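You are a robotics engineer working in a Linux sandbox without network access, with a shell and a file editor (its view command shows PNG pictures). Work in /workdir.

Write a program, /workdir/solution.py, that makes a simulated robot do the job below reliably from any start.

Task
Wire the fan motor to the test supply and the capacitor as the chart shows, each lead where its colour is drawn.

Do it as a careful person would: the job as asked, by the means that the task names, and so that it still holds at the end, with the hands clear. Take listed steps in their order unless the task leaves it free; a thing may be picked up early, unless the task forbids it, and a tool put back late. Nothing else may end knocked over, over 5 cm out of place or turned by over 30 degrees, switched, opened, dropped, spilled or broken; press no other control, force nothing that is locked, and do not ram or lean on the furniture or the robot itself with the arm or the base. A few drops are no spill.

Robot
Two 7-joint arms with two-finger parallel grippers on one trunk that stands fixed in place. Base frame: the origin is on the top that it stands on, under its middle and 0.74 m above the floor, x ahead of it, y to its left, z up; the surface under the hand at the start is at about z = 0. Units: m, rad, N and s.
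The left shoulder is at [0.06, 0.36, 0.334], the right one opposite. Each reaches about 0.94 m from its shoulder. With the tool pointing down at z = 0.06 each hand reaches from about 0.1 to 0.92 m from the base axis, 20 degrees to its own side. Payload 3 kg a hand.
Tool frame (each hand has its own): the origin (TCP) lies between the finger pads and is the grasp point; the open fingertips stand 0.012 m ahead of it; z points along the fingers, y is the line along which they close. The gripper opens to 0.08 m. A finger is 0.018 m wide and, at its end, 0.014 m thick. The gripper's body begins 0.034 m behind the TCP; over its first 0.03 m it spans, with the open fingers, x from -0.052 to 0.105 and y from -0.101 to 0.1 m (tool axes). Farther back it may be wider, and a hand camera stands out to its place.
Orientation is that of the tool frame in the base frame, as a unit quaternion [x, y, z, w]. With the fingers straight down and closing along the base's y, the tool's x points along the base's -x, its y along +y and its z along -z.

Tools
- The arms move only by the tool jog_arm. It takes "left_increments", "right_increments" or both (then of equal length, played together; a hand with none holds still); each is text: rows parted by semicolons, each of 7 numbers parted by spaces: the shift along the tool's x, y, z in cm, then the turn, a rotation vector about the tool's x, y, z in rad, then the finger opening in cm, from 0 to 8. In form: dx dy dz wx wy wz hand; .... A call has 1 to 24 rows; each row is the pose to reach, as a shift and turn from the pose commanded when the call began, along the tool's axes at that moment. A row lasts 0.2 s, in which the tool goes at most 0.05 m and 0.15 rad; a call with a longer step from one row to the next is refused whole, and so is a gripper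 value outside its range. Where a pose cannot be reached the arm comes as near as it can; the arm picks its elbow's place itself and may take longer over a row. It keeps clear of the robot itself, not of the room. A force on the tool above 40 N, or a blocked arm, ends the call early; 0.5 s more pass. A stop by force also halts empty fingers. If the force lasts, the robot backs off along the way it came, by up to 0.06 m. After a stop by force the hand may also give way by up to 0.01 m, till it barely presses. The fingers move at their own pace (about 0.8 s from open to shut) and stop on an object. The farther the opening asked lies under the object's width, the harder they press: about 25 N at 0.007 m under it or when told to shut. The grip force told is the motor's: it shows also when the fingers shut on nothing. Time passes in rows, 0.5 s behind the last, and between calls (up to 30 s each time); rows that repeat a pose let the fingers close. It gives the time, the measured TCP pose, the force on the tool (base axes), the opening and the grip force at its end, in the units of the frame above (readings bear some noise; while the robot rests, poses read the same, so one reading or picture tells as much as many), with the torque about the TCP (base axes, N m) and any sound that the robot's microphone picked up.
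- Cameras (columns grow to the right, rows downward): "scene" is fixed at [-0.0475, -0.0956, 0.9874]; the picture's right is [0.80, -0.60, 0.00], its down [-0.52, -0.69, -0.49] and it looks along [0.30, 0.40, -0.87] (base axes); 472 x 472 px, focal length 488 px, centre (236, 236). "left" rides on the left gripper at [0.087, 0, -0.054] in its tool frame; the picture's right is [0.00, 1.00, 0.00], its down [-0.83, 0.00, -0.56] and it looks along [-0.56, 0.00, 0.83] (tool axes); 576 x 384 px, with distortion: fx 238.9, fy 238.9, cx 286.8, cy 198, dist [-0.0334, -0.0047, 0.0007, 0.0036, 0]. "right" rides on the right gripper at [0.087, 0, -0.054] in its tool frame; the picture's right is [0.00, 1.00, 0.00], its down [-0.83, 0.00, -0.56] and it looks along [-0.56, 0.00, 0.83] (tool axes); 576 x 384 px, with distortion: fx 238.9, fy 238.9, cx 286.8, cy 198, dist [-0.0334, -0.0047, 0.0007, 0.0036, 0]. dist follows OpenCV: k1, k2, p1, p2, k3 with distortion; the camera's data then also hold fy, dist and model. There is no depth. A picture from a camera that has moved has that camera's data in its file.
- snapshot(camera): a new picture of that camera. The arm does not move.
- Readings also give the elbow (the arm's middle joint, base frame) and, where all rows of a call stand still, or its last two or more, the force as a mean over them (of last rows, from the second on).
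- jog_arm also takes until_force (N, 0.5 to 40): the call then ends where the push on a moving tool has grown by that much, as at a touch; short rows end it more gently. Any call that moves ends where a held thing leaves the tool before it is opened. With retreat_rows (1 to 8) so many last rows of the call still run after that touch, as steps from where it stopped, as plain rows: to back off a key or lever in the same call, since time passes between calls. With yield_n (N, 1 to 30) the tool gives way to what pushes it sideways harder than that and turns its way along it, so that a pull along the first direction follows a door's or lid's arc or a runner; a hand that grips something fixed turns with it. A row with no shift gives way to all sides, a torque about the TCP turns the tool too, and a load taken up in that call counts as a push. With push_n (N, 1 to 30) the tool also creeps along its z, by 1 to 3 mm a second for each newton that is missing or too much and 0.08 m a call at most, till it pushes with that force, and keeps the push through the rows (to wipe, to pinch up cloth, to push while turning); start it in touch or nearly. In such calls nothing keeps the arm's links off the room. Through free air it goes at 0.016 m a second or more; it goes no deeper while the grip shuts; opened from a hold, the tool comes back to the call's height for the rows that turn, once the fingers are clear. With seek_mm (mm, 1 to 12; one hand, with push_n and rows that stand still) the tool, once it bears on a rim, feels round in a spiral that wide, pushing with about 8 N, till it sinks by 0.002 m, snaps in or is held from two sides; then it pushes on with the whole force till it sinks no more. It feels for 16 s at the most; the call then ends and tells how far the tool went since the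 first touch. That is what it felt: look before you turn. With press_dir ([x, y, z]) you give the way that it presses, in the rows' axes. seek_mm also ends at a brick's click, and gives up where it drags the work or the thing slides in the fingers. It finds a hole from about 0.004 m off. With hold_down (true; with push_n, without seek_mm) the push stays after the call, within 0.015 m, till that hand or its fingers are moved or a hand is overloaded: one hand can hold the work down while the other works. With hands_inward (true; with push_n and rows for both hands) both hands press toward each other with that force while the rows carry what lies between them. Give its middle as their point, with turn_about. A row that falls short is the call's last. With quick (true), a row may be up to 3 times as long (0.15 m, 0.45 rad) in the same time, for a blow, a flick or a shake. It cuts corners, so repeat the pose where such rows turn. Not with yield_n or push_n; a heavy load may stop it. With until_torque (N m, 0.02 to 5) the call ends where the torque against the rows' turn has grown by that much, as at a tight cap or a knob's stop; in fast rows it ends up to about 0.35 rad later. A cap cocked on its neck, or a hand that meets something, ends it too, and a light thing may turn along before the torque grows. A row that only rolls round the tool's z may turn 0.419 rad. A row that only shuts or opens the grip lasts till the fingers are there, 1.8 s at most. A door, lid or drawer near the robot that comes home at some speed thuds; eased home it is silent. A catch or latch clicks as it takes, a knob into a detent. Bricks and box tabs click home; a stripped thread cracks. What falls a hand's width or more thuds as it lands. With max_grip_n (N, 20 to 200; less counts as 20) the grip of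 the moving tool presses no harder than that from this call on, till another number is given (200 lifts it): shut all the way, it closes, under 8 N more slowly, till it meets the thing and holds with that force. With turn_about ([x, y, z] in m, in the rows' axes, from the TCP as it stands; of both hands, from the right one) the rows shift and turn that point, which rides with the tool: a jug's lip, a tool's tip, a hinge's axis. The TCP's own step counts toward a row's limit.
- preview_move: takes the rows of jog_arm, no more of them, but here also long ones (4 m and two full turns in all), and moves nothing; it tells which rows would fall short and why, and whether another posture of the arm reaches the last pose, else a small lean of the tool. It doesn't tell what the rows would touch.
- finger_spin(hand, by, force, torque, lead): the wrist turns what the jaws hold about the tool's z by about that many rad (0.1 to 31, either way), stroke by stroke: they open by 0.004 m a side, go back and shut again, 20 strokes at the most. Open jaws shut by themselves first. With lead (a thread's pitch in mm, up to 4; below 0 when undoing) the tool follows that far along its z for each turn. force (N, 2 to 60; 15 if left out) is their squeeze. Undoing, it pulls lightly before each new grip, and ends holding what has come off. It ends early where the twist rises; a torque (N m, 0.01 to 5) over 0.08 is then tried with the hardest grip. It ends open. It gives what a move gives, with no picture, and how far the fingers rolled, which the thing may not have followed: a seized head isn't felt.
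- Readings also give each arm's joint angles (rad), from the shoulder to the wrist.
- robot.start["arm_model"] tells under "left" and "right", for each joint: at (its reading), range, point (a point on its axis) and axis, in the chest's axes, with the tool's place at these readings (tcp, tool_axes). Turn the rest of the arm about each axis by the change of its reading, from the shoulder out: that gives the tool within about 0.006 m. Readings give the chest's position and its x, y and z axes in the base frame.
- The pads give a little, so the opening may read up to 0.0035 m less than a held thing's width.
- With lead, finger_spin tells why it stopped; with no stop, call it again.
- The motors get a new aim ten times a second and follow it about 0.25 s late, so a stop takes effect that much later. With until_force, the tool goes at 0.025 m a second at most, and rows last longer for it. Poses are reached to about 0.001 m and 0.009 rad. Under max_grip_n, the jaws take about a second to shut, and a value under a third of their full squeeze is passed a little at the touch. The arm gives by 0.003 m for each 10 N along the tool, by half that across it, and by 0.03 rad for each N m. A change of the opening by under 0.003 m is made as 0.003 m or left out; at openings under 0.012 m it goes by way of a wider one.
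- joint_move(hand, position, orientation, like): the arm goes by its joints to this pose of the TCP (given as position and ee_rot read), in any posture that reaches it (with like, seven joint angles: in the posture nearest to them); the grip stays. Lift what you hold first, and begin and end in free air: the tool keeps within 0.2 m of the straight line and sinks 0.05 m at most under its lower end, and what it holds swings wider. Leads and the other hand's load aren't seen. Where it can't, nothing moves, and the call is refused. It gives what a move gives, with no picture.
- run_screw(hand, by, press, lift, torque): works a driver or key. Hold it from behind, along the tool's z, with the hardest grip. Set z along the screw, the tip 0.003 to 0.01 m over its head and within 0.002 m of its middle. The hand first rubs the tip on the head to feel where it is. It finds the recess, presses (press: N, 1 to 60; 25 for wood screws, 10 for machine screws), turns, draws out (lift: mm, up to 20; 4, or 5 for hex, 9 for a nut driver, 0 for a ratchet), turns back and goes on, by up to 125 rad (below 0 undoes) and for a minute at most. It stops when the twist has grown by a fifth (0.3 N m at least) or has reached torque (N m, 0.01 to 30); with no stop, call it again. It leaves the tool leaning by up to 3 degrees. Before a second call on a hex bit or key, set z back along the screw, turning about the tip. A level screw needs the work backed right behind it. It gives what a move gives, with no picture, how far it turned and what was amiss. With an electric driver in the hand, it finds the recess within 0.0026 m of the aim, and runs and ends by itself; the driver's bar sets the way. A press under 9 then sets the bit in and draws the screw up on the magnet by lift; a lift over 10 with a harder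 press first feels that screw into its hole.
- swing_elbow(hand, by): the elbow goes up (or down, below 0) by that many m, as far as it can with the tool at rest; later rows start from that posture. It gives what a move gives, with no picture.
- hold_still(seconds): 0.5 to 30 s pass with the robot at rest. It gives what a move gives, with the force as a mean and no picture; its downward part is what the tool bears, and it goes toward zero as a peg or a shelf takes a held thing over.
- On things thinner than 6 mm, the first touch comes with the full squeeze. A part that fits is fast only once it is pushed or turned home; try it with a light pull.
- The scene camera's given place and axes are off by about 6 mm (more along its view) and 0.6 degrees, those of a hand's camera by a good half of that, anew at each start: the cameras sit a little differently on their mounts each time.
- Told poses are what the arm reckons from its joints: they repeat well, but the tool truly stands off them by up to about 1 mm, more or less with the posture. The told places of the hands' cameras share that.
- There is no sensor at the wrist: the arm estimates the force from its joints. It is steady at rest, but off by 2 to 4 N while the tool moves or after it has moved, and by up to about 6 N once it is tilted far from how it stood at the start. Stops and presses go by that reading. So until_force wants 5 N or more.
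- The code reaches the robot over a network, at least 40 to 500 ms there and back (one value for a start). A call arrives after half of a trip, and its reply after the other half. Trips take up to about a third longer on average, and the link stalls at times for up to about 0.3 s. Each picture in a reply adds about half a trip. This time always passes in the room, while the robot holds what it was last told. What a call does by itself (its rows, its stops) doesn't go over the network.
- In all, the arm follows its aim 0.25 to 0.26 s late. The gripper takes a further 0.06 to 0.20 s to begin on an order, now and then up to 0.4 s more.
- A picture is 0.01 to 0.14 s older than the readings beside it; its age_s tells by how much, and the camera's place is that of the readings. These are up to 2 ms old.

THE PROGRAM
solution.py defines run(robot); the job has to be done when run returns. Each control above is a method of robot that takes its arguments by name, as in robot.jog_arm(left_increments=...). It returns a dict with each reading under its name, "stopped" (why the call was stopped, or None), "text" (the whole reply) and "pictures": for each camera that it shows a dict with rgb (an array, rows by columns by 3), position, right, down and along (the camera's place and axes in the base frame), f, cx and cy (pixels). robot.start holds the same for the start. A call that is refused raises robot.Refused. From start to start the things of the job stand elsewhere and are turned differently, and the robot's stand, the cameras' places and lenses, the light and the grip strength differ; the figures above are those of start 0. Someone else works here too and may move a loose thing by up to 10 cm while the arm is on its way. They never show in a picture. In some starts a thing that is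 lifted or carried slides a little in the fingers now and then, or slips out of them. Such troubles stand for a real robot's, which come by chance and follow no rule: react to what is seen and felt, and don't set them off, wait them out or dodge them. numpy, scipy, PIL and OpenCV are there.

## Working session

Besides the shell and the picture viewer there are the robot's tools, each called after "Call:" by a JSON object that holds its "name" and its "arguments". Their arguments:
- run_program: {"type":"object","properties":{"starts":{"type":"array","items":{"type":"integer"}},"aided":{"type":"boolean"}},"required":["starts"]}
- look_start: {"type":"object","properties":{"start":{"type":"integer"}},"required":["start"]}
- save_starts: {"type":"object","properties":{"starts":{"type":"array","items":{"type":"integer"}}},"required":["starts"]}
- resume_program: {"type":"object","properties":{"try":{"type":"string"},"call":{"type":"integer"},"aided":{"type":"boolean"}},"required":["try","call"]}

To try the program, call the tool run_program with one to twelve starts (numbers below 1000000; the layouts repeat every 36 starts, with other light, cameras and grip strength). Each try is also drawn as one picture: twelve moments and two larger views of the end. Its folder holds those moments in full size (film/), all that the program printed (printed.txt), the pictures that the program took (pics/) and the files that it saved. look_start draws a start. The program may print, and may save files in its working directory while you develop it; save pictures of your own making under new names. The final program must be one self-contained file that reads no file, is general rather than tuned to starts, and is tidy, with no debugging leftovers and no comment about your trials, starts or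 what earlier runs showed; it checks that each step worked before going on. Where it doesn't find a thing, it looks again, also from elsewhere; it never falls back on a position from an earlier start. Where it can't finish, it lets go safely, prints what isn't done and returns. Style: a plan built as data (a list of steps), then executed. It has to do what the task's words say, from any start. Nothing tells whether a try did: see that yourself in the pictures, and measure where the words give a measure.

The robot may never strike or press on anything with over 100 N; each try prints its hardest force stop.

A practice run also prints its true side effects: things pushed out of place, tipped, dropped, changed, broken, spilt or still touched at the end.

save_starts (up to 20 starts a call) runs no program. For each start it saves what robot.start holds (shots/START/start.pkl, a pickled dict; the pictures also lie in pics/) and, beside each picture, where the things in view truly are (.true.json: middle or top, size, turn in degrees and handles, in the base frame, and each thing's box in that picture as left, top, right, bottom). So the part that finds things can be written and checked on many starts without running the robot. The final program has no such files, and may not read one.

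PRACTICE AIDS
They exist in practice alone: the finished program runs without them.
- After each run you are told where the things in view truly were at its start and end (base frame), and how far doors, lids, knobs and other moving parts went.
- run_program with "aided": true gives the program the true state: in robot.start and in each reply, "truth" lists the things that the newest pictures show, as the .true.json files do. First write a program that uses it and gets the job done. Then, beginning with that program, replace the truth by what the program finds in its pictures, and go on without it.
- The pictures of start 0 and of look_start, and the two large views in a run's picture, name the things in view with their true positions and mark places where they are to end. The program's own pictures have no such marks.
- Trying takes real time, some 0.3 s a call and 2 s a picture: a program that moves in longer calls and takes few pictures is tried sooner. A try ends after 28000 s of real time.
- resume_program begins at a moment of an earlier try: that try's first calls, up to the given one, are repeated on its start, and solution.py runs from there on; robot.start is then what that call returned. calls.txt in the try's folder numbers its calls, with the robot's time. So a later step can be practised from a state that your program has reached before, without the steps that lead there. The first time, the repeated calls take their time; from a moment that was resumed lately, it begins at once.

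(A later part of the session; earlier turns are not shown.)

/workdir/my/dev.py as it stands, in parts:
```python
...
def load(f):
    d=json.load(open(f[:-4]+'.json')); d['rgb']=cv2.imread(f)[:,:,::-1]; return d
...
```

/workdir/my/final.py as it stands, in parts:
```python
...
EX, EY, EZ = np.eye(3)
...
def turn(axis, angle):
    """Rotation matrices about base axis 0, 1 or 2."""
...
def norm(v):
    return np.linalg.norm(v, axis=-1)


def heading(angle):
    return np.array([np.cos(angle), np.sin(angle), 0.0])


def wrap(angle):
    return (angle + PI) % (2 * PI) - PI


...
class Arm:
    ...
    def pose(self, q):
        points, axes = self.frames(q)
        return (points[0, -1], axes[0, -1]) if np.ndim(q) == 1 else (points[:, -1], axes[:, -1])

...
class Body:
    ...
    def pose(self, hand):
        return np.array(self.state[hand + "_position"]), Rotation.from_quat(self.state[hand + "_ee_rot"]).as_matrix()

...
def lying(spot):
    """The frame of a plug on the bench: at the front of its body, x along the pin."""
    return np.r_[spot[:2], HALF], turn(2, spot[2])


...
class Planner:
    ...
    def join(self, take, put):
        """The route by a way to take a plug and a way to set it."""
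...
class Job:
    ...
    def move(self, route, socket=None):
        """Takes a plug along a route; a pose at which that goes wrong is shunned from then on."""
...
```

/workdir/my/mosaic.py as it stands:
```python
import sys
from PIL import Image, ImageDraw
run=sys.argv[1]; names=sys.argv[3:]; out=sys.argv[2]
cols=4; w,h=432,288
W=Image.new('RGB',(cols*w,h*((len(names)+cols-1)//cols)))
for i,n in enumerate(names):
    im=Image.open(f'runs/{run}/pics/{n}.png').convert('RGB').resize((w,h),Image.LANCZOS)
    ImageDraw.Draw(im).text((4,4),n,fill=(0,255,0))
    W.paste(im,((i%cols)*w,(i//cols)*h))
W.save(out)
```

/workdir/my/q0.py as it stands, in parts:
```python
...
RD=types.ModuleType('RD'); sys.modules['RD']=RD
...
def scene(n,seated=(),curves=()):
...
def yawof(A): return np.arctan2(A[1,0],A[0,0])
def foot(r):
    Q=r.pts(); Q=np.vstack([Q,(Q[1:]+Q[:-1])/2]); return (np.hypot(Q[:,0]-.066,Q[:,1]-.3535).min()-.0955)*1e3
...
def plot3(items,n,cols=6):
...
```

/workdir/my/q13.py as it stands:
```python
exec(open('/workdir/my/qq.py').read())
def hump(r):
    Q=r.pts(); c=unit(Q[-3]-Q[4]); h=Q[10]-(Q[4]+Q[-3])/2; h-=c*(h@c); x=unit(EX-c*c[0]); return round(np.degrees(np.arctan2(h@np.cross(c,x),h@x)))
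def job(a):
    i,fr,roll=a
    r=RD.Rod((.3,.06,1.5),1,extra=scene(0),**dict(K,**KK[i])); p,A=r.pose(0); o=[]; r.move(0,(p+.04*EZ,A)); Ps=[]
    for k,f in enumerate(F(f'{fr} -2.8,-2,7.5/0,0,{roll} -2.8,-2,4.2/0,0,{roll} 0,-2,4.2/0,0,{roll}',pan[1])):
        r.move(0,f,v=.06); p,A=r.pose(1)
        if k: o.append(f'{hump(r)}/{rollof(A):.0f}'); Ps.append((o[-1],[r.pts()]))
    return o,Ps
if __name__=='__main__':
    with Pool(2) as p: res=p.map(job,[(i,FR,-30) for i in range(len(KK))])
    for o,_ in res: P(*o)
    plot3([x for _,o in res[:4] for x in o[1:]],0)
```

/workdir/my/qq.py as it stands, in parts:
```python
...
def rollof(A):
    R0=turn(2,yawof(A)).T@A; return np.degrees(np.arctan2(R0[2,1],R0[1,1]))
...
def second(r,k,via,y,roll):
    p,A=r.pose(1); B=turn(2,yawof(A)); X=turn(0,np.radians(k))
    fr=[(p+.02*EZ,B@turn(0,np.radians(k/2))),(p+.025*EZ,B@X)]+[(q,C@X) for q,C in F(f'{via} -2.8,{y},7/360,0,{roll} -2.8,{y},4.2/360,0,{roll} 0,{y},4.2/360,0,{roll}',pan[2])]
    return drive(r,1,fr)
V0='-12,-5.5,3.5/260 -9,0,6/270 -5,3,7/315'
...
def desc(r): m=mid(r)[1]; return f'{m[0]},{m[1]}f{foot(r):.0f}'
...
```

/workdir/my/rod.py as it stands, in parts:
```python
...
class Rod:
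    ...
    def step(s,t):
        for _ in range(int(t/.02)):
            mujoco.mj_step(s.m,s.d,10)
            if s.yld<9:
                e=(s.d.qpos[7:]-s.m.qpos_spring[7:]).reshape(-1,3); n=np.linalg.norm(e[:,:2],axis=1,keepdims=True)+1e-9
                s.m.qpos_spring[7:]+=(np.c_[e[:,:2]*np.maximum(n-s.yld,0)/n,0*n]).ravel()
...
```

View /workdir/my/z.png

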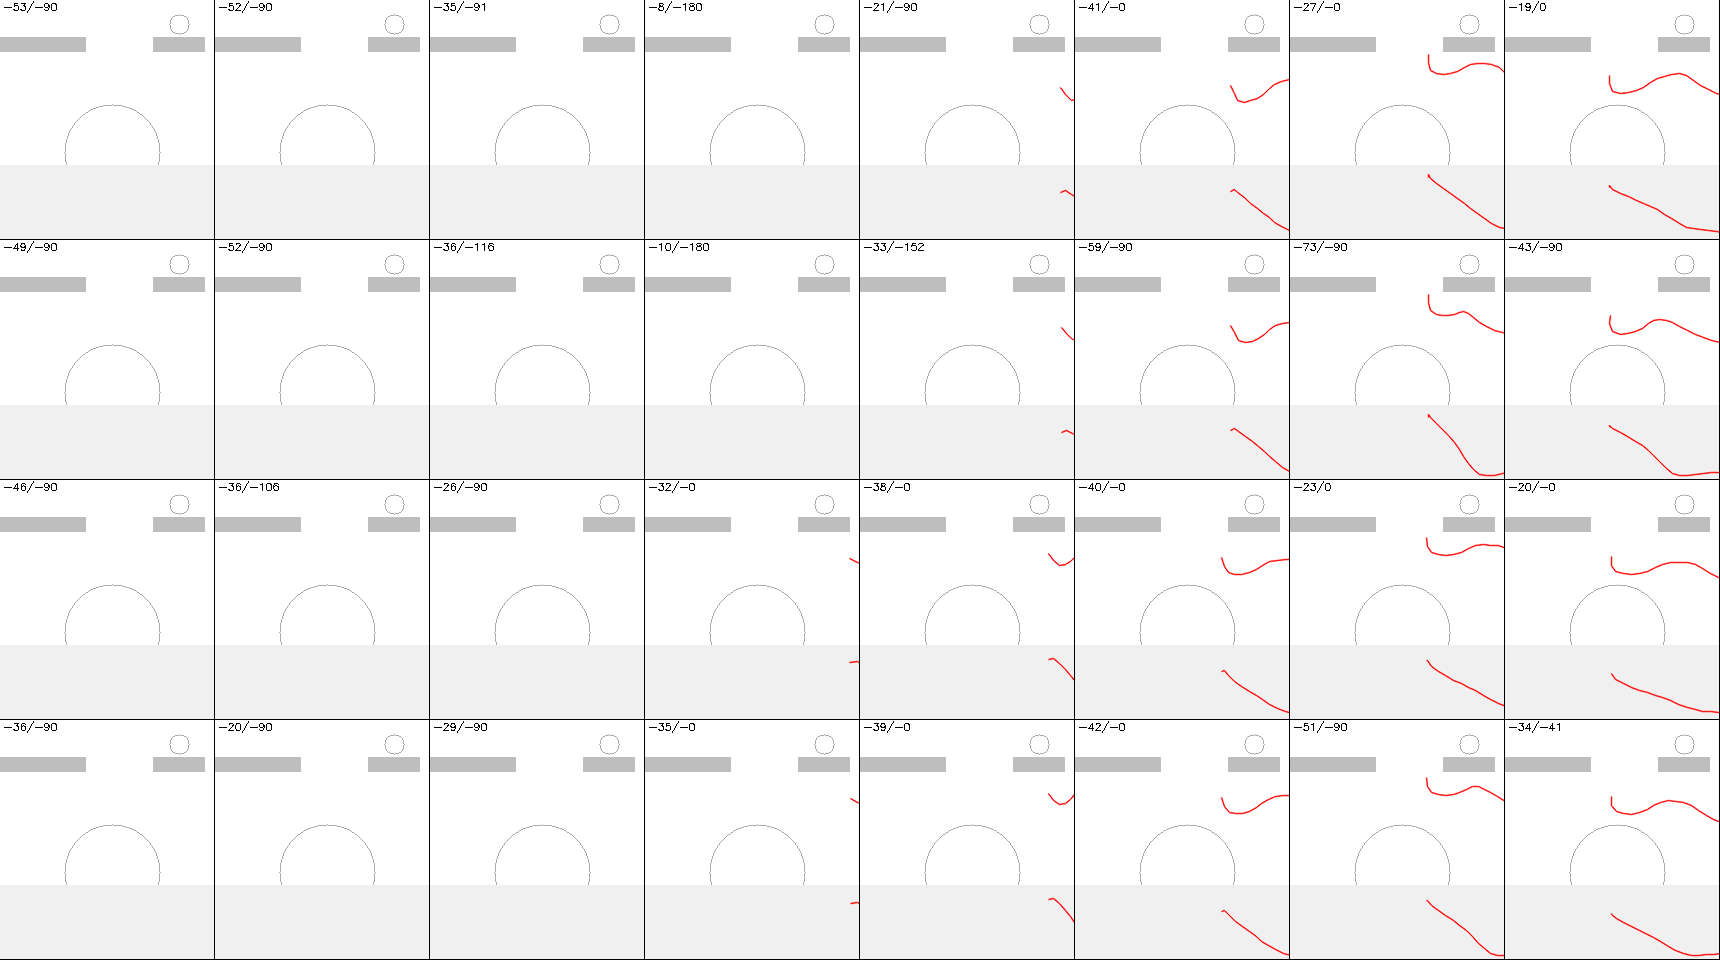

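```bash
cd /workdir && cat > my/q17.py <<'E'
exec(open('/workdir/my/qq.py').read())
exec('def hump'+open('/workdir/my/q13.py').read().split('def hump')[1].split('def job')[0])
import pickle
H=pickle.load(open('/workdir/my/heads.pkl','rb'))
KK=[dict(w=w,tw=tw,yld=y,mp=mp) for w,tw,y,mp in ((.022,1.5,.28,.008),(.018,1.,.3,.008),(.012,.75,.3,.006),(.015,.75,.28,.008))]
def trace(r):
    Q=r.pts()[::-1]; p,A=r.pose(1); d=Q[:-1]-Q[1:]; s=np.cumsum(norm(d))-norm(d)/2; a=np.unwrap(wrap(np.arctan2(d[:,1],d[:,0])-yawof(A)))
    return f'({p[0]*1e3:.0f},{p[1]*1e3:.0f},{np.degrees(yawof(A)):.0f}) r{rollof(A):.0f} ['+' '.join(f'{x:.0f}' for x in np.degrees(np.interp(np.arange(1,7)*.03,s,a)))+']'
def laid(i,k):
    name,c,spot,_,_,fr=H[k]
    r=RD.Rod(spot,1,extra=scene(0,() if c=='yellow' else (.245,.47)),**dict(K,**KK[i])); r.move(0,*fr,v=.06); r.step(.5); return r
def rolled(r,deg):
    r=copy.deepcopy(r); p,A=r.pose(1); B=turn(2,yawof(A)); r0=-(-rollof(A)+45)%360-315 if False else rollof(A); r0=r0-360*(r0>135)
    r.move(1,*[(p+.004*EZ,B@turn(0,np.radians(x))) for x in np.linspace(r0,deg,7)],(p,B@turn(0,np.radians(deg)))); r.d.eq_active[1]=0; r.step(1); return r
def job(a):
    i,k=a; r=laid(i,k); o=[(trace(r),None)]; y=2 if H[k][1]=='yellow' else -2
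    for deg in (-180,-90,0,90,180):
        x=rolled(r,deg); e=second(x,0,V0,y,35); o.append((f'{deg}: {trace(x)} {desc(e)}',[e.pts(),x.pts()]))
    return o
if __name__=='__main__':
    ks=[k for k,h in enumerate(H) if '437' in h[0]]
    with Pool(2) as p: res=p.map(job,[(i,k) for k in ks for i in range(len(KK))])
    for o in res: P(*[n for n,_ in o],sep='\n   ')
    plot3([x for o in (res[0],res[1],res[4],res[5]) for x in o[1:]],0,5)
E
export OMP_NUM_THREADS=1; time timeout 500 python my/q17.py
```

```text
(156,154,-64) r90 [-2 -75 -76 -67 -44 -37]
   -180: (129,151,-91) r-90 [-34 -17 -38 -38 -17 -10] 207,27f50
   -90: (137,150,-83) r0 [5 -42 -58 -53 -27 -18] 212,26f43
   0: (148,152,-67) r58 [-9 -67 -73 -65 -41 -34] 211,39f46
   90: (156,156,-63) r90 [-2 -76 -78 -68 -45 -38] 210,34f50
   180: (175,169,-50) r90 [-7 -87 -93 -84 -59 -50] 210,33f49
(174,168,-89) r-180 [2 -0 -8 -32 -144 -329]
   -180: (174,168,-89) r-180 [2 -1 -9 -34 -146 -330] 192,24f22
   -90: (175,168,-90) r-102 [-2 -8 -19 -41 -16 42] 213,21f49
   0: (186,169,-97) r-90 [-3 -7 -16 -31 -0 57] 213,21f49
   90: (190,170,-97) r-90 [-2 -7 -15 -30 3 60] 214,21f50
   180: (201,171,-98) r-90 [-3 -7 -14 -25 14 68] 213,20f47
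(122,150,-104) r-0 [-7 -16 -28 -34 9 15]
   -180: (99,162,-113) r-0 [-7 -16 -27 -32 13 21] 219,21f52
   -90: (108,158,-111) r-0 [-7 -15 -26 -31 14 21] 219,21f52
   0: (121,150,-105) r-0 [-7 -16 -27 -34 9 16] 219,21f52
   90: (134,148,-104) r-0 [-7 -15 -26 -31 12 19] 219,21f52
   180: (133,150,-108) r85 [-3 -10 -20 -27 11 19] 177,65f0
(161,155,-88) r-90 [-5 -13 -26 -42 -55 16]
   -180: (147,160,-93) r-90 [-5 -14 -27 -43 -51 22] 212,24f42
   -90: (161,156,-88) r-90 [-5 -13 -26 -42 -54 18] 212,24f42
   0: (157,158,-99) r-0 [-8 -17 -27 -34 -26 35] 223,22f52
   90: (164,156,-105) r-0 [-6 -12 -19 -21 -9 41] 223,22f51
   180: (160,155,-91) r180 [3 5 5 -5 -10 -24] 182,54f0
(164,94,-88) r0 [-8 -17 -28 -31 -10 -5]
   -180: (140,99,-100) r0 [-6 -13 -21 -22 0 6] 226,23f48
   -90: (146,98,-99) r0 [-6 -13 -21 -21 1 7] 228,25f50
   0: (163,94,-90) r0 [-8 -16 -26 -29 -8 -2] 228,25f50
   90: (160,95,-95) r90 [-3 -7 -12 -14 -5 0] 236,23f50
   180: (161,96,-95) r180 [7 13 18 17 -6 -13] 182,23f6
(156,95,-91) r0 [-8 -16 -27 -31 -9 -3]
   -180: (131,102,-103) r0 [-6 -13 -21 -22 1 9] 224,21f48
   -90: (139,99,-101) r0 [-6 -13 -21 -22 0 8] 224,21f48
   0: (155,96,-92) r0 [-8 -16 -26 -29 -7 -0] 224,21f48
   90: (149,99,-106) r90 [-1 -4 -8 -9 6 15] 230,30f48
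   180: (154,96,-95) r180 [6 12 18 16 -8 -16] 175,26f-0
(142,100,-95) r-0 [-8 -17 -27 -31 -9 2]
   -180: (117,108,-106) r-0 [-7 -14 -22 -24 0 11] 223,22f47
   -90: (126,105,-104) r-0 [-6 -14 -22 -24 -0 11] 223,22f47
   0: (141,100,-97) r-0 [-8 -16 -26 -29 -7 4] 223,22f47
   90: (153,99,-98) r-0 [-7 -14 -23 -25 -1 9] 223,22f47
   180: (142,100,-96) r180 [6 12 17 13 -17 -24] 173,62f-0
(158,95,-93) r-0 [-8 -16 -25 -28 -6 -1]
   -180: (134,102,-104) r0 [-6 -12 -20 -20 3 10] 226,21f50
   -90: (142,100,-102) r0 [-6 -12 -20 -20 3 9] 226,21f50
   0: (158,96,-94) r-0 [-7 -15 -24 -26 -4 2] 226,21f50
   90: (153,98,-105) r90 [-2 -5 -10 -11 6 13] 231,26f49
   180: (158,96,-94) r180 [6 12 19 17 -8 -16] 178,25f1
real	0m33.682s
user	1m3.527s
sys	0m0.087s
```

View /workdir/my/z.png

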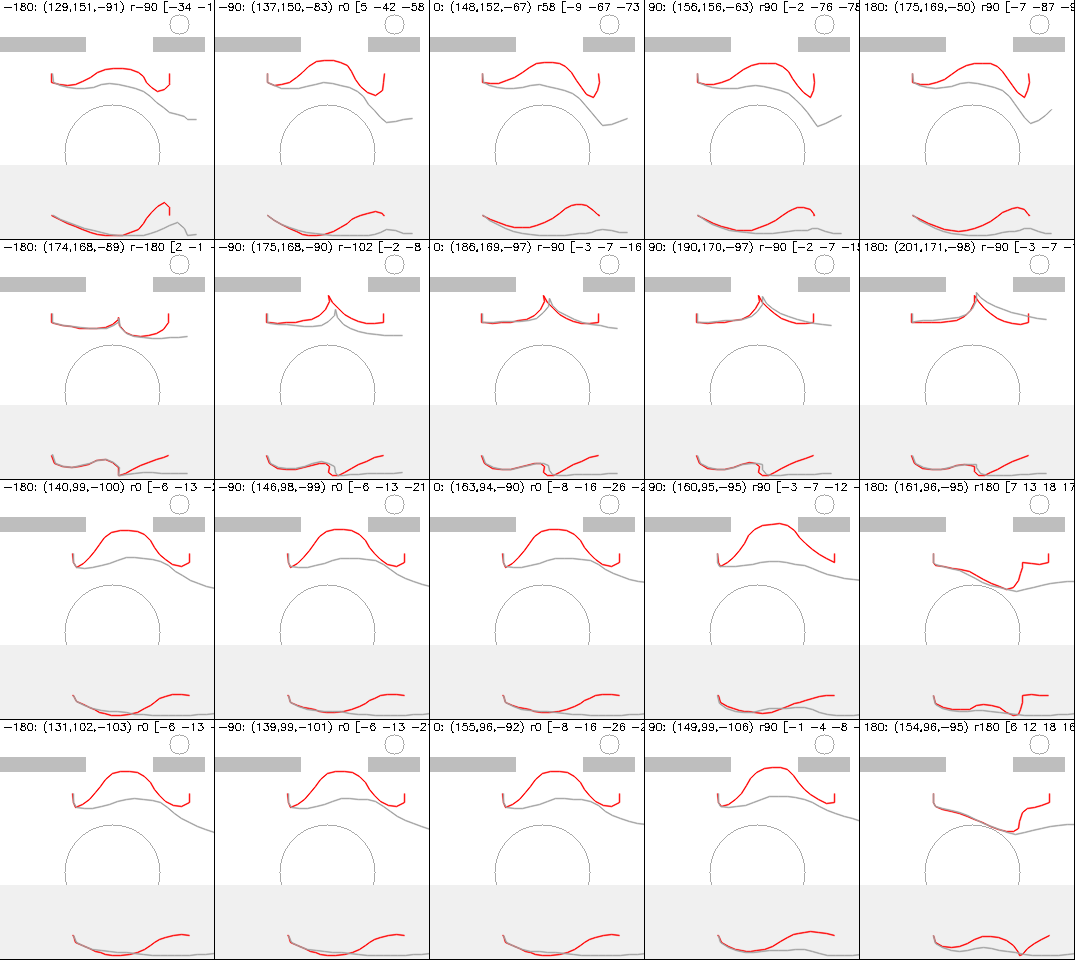

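```bash
cd /workdir && python my/mosaic.py 071_start373 my/z1.png $(ls runs/071_start373/pics | grep png | sed 's/.png//' | sed -n 9,20p) && python my/mosaic.py 073_start432 my/z2.png $(ls runs/073_start432/pics | grep png | sed 's/.png//' | sed -n 10,25p) && cat > my/q18.py <<'E'
exec(open('/workdir/my/q17.py').read().split('def job')[0])
KK+= [dict(w=w,tw=tw,yld=y,mp=mp) for w,tw,y,mp in ((.02,1.2,.33,.006),(.015,1.2,.3,.006),(.015,1.5,.26,.005),(.018,.8,.35,.007))]
k=[k for k,h in enumerate(H) if '437' in h[0]][0]
def job(a):
    i,stage=a; fr=H[k][5]; spot=H[k][2]
    r=RD.Rod((.175,.228,1.5) if stage else spot,1,extra=scene(0),**dict(K,**KK[i]))
    if stage:
        p,A=r.pose(0); q,B=lying(spot); r.move(0,(p+.03*EZ,A),(q+.03*EZ,B),(q,B),v=.08); r.d.eq_active[0]=0; r.step(.5)
    top=np.argmax([p[2] for p,_ in fr]); o=[]
    for n,f in enumerate(fr):
        r.move(0,f,v=.05)
        if n>=top and (n-top)%3==0: o.append(f'{hump(r)}/{rollof(r.pose(1)[1]):.0f}')
    return [i,stage]+o+[trace(r)]
if __name__=='__main__':
    with Pool(2) as p:
        for o in p.map(job,[(i,s) for s in (0,1) for i in range(len(KK))]): P(*o)
E
export OMP_NUM_THREADS=1; time timeout 500 python my/q18.py
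```

```text
Traceback (most recent call last):
  File "/workdir/my/q18.py", line 1, in <module>
    exec(open('/workdir/my/q17.py').read().split('def job')[0])
    ~~~~^^^^^^^^^^^^^^^^^^^^^^^^^^^^^^^^^^^^^^^^^^^^^^^^^^^^^^^
  File "<string>", line 2
    exec('def hump'+open('/workdir/my/q13.py').read().split('def hump')[1].split('
                                                                                 ^
SyntaxError: unterminated string literal (detected at line 2)

real	0m0.050s
user	0m0.036s
sys	0m0.014s
```

View /workdir/my/z1.png

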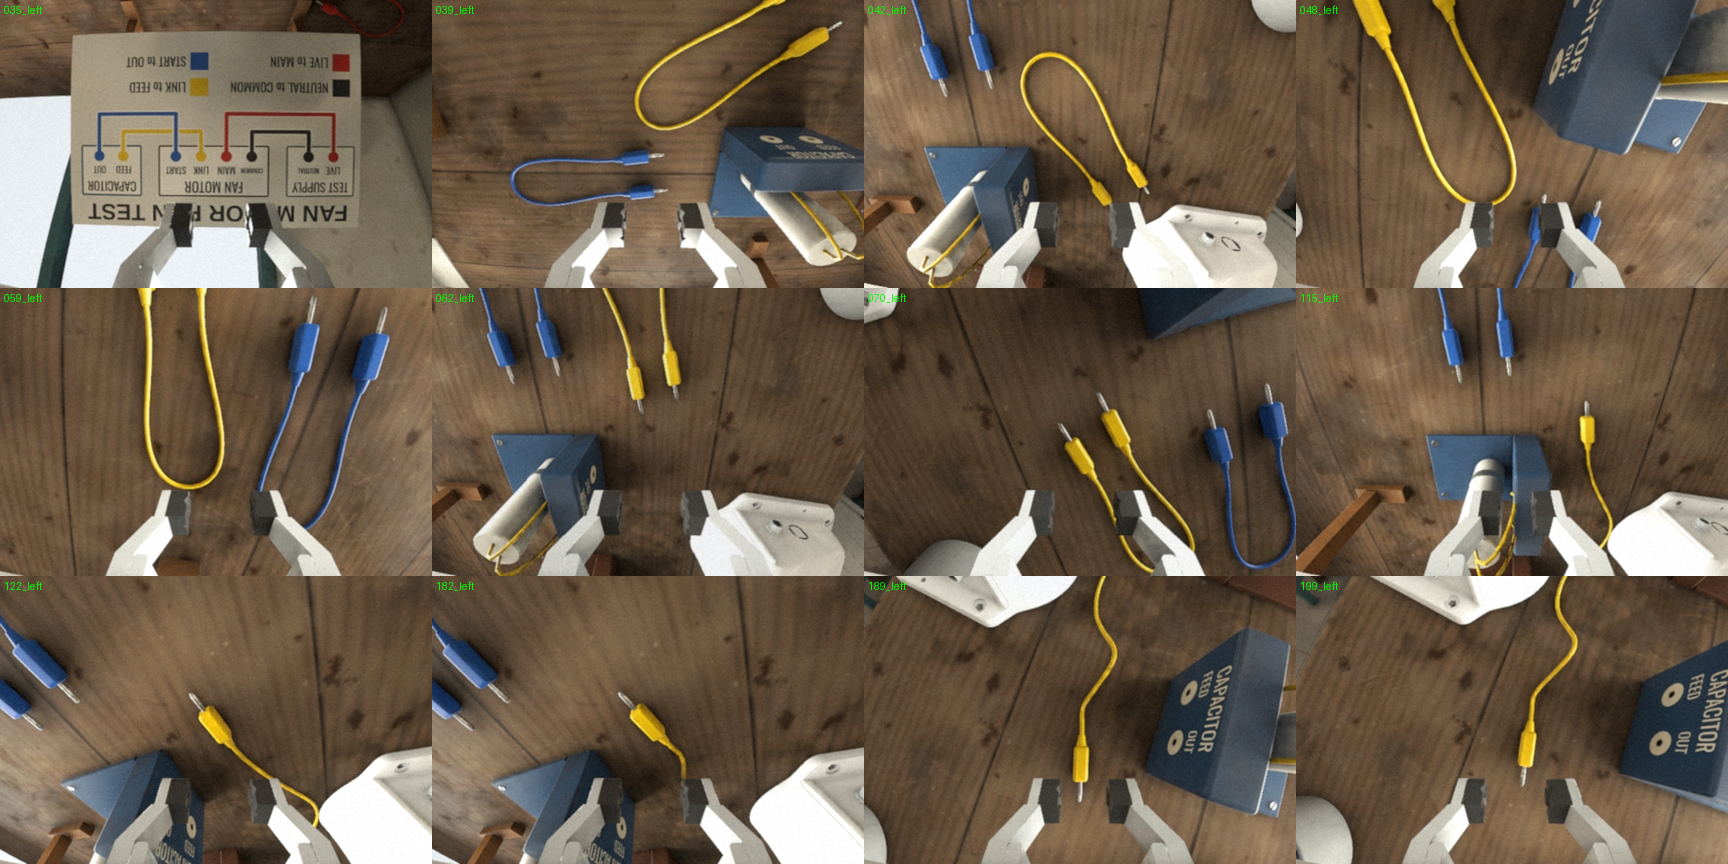

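View /workdir/my/z2.png

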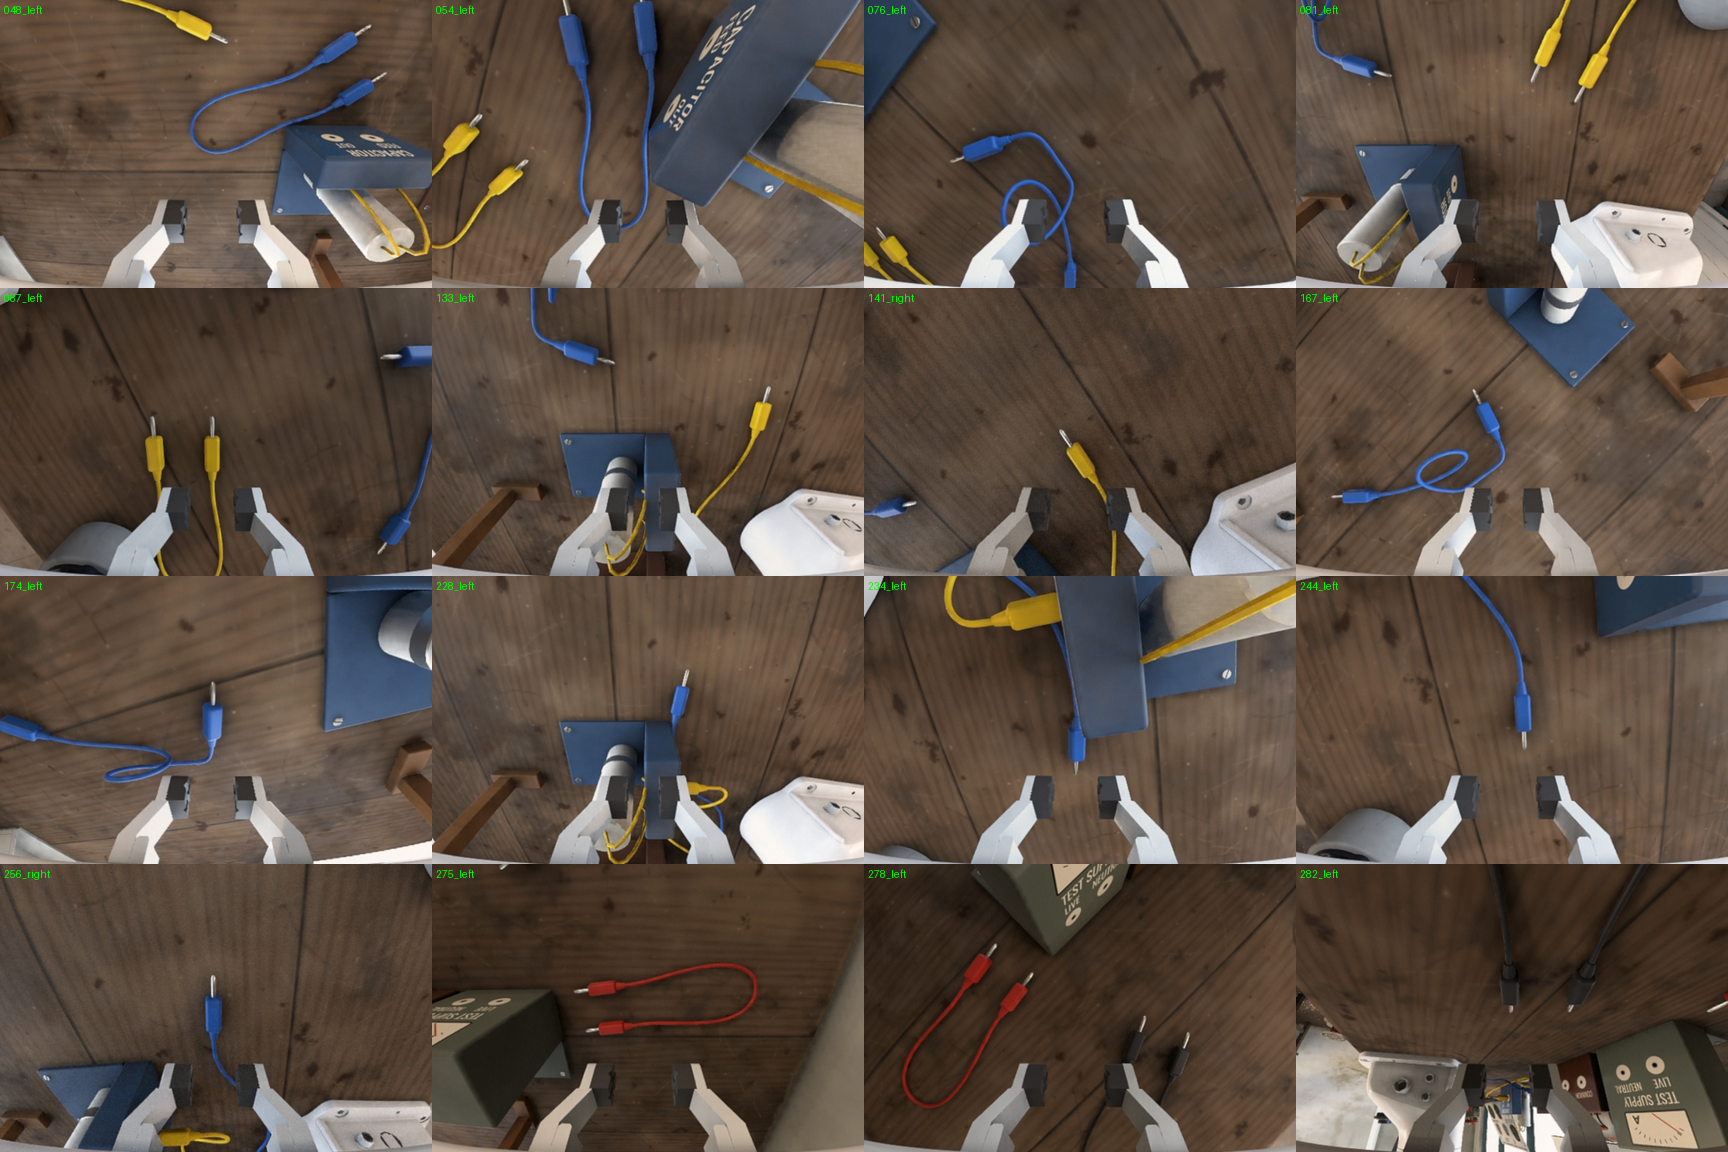

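```bash
cd /workdir && sed -i "1s/.*/exec(open('\/workdir\/my\/q17.py').read().rsplit('def job',1)[0])/" my/q18.py; export OMP_NUM_THREADS=1; time timeout 500 python my/q18.py
```

```text
0 0 17/-159 13/-161 -18/-81 -37/-90 -52/-90 -48/-90 -41/-90 -10/-180 -27/-180 -36/-180 -58/180 -49/180 -29/-180 7/-180 (175,166,-90) r-180 [3 1 -7 -31 -24 39]
1 0 16/-155 15/-145 -4/-83 -26/-90 -44/-90 -42/-90 -29/-90 -8/-180 -9/-177 -35/0 -33/-0 -27/-0 -25/-0 -10/-0 (138,137,-96) r-0 [-8 -16 -28 -34 3 3]
2 0 22/-81 14/-19 0/-56 -34/-89 -50/-90 -47/-90 -31/-90 -8/-180 -15/-128 -35/-0 -34/-1 -26/0 -24/0 -9/0 (121,146,-102) r0 [-8 -17 -28 -35 4 11]
3 0 18/-153 18/-134 1/-80 -22/-90 -41/-90 -40/-90 -27/-90 -9/-180 -12/-180 -29/-57 -34/0 -27/-0 -25/0 -8/-0 (138,136,-96) r-0 [-8 -16 -27 -32 3 3]
4 0 15/-137 7/-65 -16/-72 -37/-90 -51/-90 -48/-90 -36/-102 -8/-180 -10/-90 -35/-1 -45/-60 -34/-27 -24/0 -9/-0 (121,146,-101) r-0 [-7 -16 -29 -37 1 10]
5 0 18/-126 10/-56 -11/-71 -35/-90 -49/-90 -47/-90 -34/-92 -9/-180 -8/-90 -33/-0 -23/-0 -16/-0 -15/0 -6/-0 (127,146,-103) r-0 [-7 -15 -26 -32 7 12]
6 0 19/-132 11/-72 -14/-75 -35/-90 -49/-90 -46/-90 -39/-90 -15/-180 -31/-180 -40/-180 -60/180 -42/-180 -27/-180 2/-180 (152,187,-92) r-180 [2 1 -5 -27 -169 -319]
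7 0 18/-121 11/-52 -8/-64 -34/-90 -50/-90 -47/-90 -32/-90 -8/-180 -21/-137 -44/-0 -41/-0 -35/-0 -30/-0 -13/0 (121,142,-98) r0 [-8 -16 -28 -37 -10 4]
0 1 106/-114 101/-145 153/-167 -179/-180 -158/-133 -124/-90 -124/-85 -139/-0 -54/0 -45/-24 -88/-90 -87/-90 -92/-90 -160/-155 (196,133,-99) r-155 [10 17 23 23 13 9]
1 1 109/-127 105/-154 166/-154 -164/-129 -133/-90 -122/-90 -122/-90 -137/-0 -49/0 -47/-0 -92/-90 -91/-90 -94/-90 -165/-180 (207,134,-92) r-180 [7 13 21 21 5 -2]
2 1 115/-161 108/180 -178/-155 -149/-114 -135/-90 -124/-90 -126/-90 -152/0 -72/0 -95/-91 -106/-90 -94/-90 -94/-90 -168/-180 (219,144,-86) r-180 [7 15 22 23 4 -2]
3 1 115/-117 111/-149 178/-143 -153/-115 -131/-90 -121/-90 -122/-90 -111/-0 -44/-0 -42/-0 -84/-90 -89/-90 -92/-90 -162/-133 (199,133,-96) r-133 [6 13 21 23 11 5]
4 1 100/-109 92/-167 162/-170 -164/-137 -136/-90 -125/-90 -127/-55 -156/0 -74/-0 -107/-90 -115/-119 -91/-90 -93/-90 -169/-180 (218,140,-89) r-180 [8 16 25 27 8 1]
5 1 108/-140 101/-175 167/-165 -159/-132 -137/-90 -125/-90 -127/-77 -151/-0 -57/-0 -76/-90 -97/-90 -88/-90 -87/-90 -167/-180 (212,140,-94) r-180 [9 18 27 28 10 4]
6 1 112/-135 106/-174 167/-168 -164/-144 -134/-90 -122/-90 -124/-71 -146/-0 -47/-3 -45/-46 -83/-90 -76/-90 -73/-90 -150/-136 (207,140,-99) r-136 [7 15 23 24 16 15]
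7 1 102/-150 97/-175 171/-155 -154/-113 -136/-90 -125/-90 -126/-88 -155/-0 -86/-0 -121/-90 -121/-180 -126/-180 -134/-180 -171/-180 (219,147,-85) r-180 [7 14 22 25 5 -5]
real	0m33.771s
user	1m3.019s
sys	0m0.171s
```

```bash
cd /workdir && cat > my/q19.py <<'E'
exec(open('/workdir/my/q18.py').read().rsplit('def job',1)[0])
KY,KB=[k for k,h in enumerate(H) if '437' in h[0]]
def make(i,k,kind,extra):
    fr=H[k][5]; spot=H[k][2]
    r=RD.Rod(spot+(.005,.2,-.14) if kind=='staged' and k==KY else spot,-1 if kind=='wrong' else 1,extra=extra,**dict(K,**KK[i]))
    if kind=='staged':
        p,A=r.pose(0); q,B=lying(spot if k==KY else spot-.2*heading(spot[2])); r.move(0,(p+.03*EZ,A),(q+.03*EZ,B),(q,B),v=.08); r.d.eq_active[0]=0; r.step(.5)
    r.move(0,*fr[2:],v=.06); r.step(.5)
    return rolled(r,180) if kind=='rolled' else r
def job(i):
    S={('y',kind,i):make(i,KY,kind,scene(0)) for kind in ('normal','staged','wrong','rolled')}
    M=second(S['y','normal',i],0,V0,2,35).pts()
    S.update({('b',kind,i):make(i,KB,kind,scene(0,(.245,.47),[M])) for kind in ('normal','staged','wrong','rolled')})
    return S
if __name__=='__main__':
    S={}
    with Pool(2) as p:
        for o in p.map(job,(1,3,5,7)): S.update(o)
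    pickle.dump(S,open('/workdir/my/states.pkl','wb'))
    for k in sorted(S): P(k,trace(S[k]),hump(S[k]))
E
cat > my/q20.py <<'E'
exec(open('/workdir/my/q18.py').read().rsplit('def job',1)[0])
S=pickle.load(open('/workdir/my/states.pkl','rb')); keys=sorted(S)
def job(a):
    k,via=a; e=second(S[k],0,via,2 if k[0]=='y' else -2,35 if k[0]=='y' else 25); return foot(e),e.pts()
if __name__=='__main__':
    keys=[k for k in keys if k[2] in eval(sys.argv[1])]; ims=[]
    with Pool(2) as p:
        for via in sys.argv[2:]:
            res=p.map(job,[(k,via) for k in keys]); last=None; s=''
            for k,(f,Q) in zip(keys,res):
                s+=(f' {k[0]}-{k[1][:4]}:' if k[:2]!=last else '')+f' {f:.0f}'
                if k[:2]!=last: ims.append((f'{k[0]} {k[1]} {f:.0f}',[Q,S[k].pts()]))
                last=k[:2]
            P(via,'\n   ',s,flush=True)
    plot3(ims,0,8)
E
export OMP_NUM_THREADS=1; time timeout 500 python my/q19.py; time python my/q20.py "(1,5)" '-12,-5.5,3.5/260 -9,0,6/270 -5,3,7/315' '-12,-5.5,9/260,0,-60 -10,0,10/270,0,-60 -5,3,8/315,0,-10' '-12,-5.5,11/260,0,-90 -10,1,12/270,0,-90 -5,3,9/315,0,-20' '-12,-5.5,3.5/215 -10,1,5/215 -8,2,6/270 -5,3,7/315' '-12,-4,3.5/180 -10,3,5/180 -8,2,6/270 -5,3,7/315'
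```

```text
('b', 'normal', 1) (157,90,-84) r0 [-7 -15 -25 -29 -9 -8] -37
('b', 'normal', 3) (156,95,-92) r0 [-7 -15 -25 -27 -6 -1] -17
('b', 'normal', 5) (147,99,-95) r0 [-7 -16 -26 -29 -7 3] -10
('b', 'normal', 7) (134,99,-92) r-0 [-8 -17 -29 -35 -16 -3] -16
('b', 'rolled', 1) (151,94,-96) r180 [6 12 18 17 -7 -13] 179
('b', 'rolled', 3) (155,96,-93) r180 [6 11 17 15 -11 -20] -180
('b', 'rolled', 5) (147,100,-97) r180 [7 14 20 17 -11 -19] 155
('b', 'rolled', 7) (131,101,-99) r180 [6 12 18 14 -16 -23] 132
('b', 'staged', 1) (205,96,-84) r-180 [5 10 17 17 2 -5] -156
('b', 'staged', 3) (212,89,-91) r-180 [7 15 23 22 6 -1] -156
('b', 'staged', 5) (220,102,-83) r180 [6 12 19 18 -2 -12] -170
('b', 'staged', 7) (213,109,-86) r180 [7 14 23 27 7 -7] -174
('b', 'wrong', 1) (181,90,-96) r66 [4 10 17 21 16 13] -147
('b', 'wrong', 3) (193,93,-87) r0 [6 13 20 20 -3 -9] -161
('b', 'wrong', 5) (172,97,-96) r83 [3 7 12 16 11 6] -145
('b', 'wrong', 7) (197,95,-89) r0 [7 13 22 24 3 -6] -165
('y', 'normal', 1) (174,165,-89) r-180 [2 -1 -9 -34 -23 30] 14
('y', 'normal', 3) (160,155,-88) r-90 [-4 -13 -25 -40 -59 15] -1
('y', 'normal', 5) (125,147,-104) r-0 [-7 -15 -26 -31 10 14] -6
('y', 'normal', 7) (123,144,-99) r-0 [-7 -16 -27 -34 -10 6] -12
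('y', 'rolled', 1) (202,169,-97) r-90 [-2 -7 -14 -25 9 66] 20
('y', 'rolled', 3) (160,155,-90) r180 [3 5 4 -8 -11 -24] 106
('y', 'rolled', 5) (153,144,-101) r-0 [-7 -15 -25 -29 13 18] -6
('y', 'rolled', 7) (131,147,-110) r90 [-1 -5 -12 -18 2 20] 9
('y', 'staged', 1) (206,134,-91) r-180 [7 14 21 21 4 -2] -167
('y', 'staged', 3) (206,133,-92) r-180 [7 14 21 20 4 -3] -165
('y', 'staged', 5) (214,139,-91) r-180 [8 16 25 25 5 -2] -169
('y', 'staged', 7) (216,147,-85) r-180 [7 14 23 25 3 -10] -172
('y', 'wrong', 1) (170,192,-91) r0 [1 -2 -11 -37 -172 -300] -3
('y', 'wrong', 3) (169,196,-95) r0 [1 -3 -14 -45 -226 -303] -17
('y', 'wrong', 5) (153,209,-100) r0 [1 -3 -13 -41 -148 -276] -2
('y', 'wrong', 7) (147,216,-100) r0 [2 -2 -12 -41 -137 -264] -5
-12,-5.5,3.5/260 -9,0,6/270 -5,3,7/315 
     b-norm: 16 46 b-roll: 16 17 b-stag: 7 13 b-wron: 0 -0 y-norm: 22 53 y-roll: 49 53 y-stag: -0 0 y-wron: 2 8
-12,-5.5,9/260,0,-60 -10,0,10/270,0,-60 -5,3,8/315,0,-10 
     b-norm: 18 45 b-roll: 0 5 b-stag: 0 10 b-wron: 0 6 y-norm: 8 54 y-roll: 44 54 y-stag: 7 9 y-wron: 0 4
-12,-5.5,11/260,0,-90 -10,1,12/270,0,-90 -5,3,9/315,0,-20 
     b-norm: 16 45 b-roll: 0 -0 b-stag: 0 5 b-wron: 0 0 y-norm: 7 55 y-roll: 43 55 y-stag: 8 7 y-wron: -0 1
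-12,-5.5,3.5/215 -10,1,5/215 -8,2,6/270 -5,3,7/315 
     b-norm: 20 47 b-roll: 11 0 b-stag: 8 7 b-wron: 3 -0 y-norm: 29 53 y-roll: 51 53 y-stag: 3 4 y-wron: -0 -0
-12,-4,3.5/180 -10,3,5/180 -8,2,6/270 -5,3,7/315 
     b-norm: 22 34 b-roll: 16 15 b-stag: 6 22 b-wron: 8 15 y-norm: 37 49 y-roll: 38 49 y-stag: 3 3 y-wron: -0 -0
real	1m3.065s
user	1m51.323s
sys	0m0.182s

real	0m48.454s
user	1m29.865s
sys	0m0.200s
```

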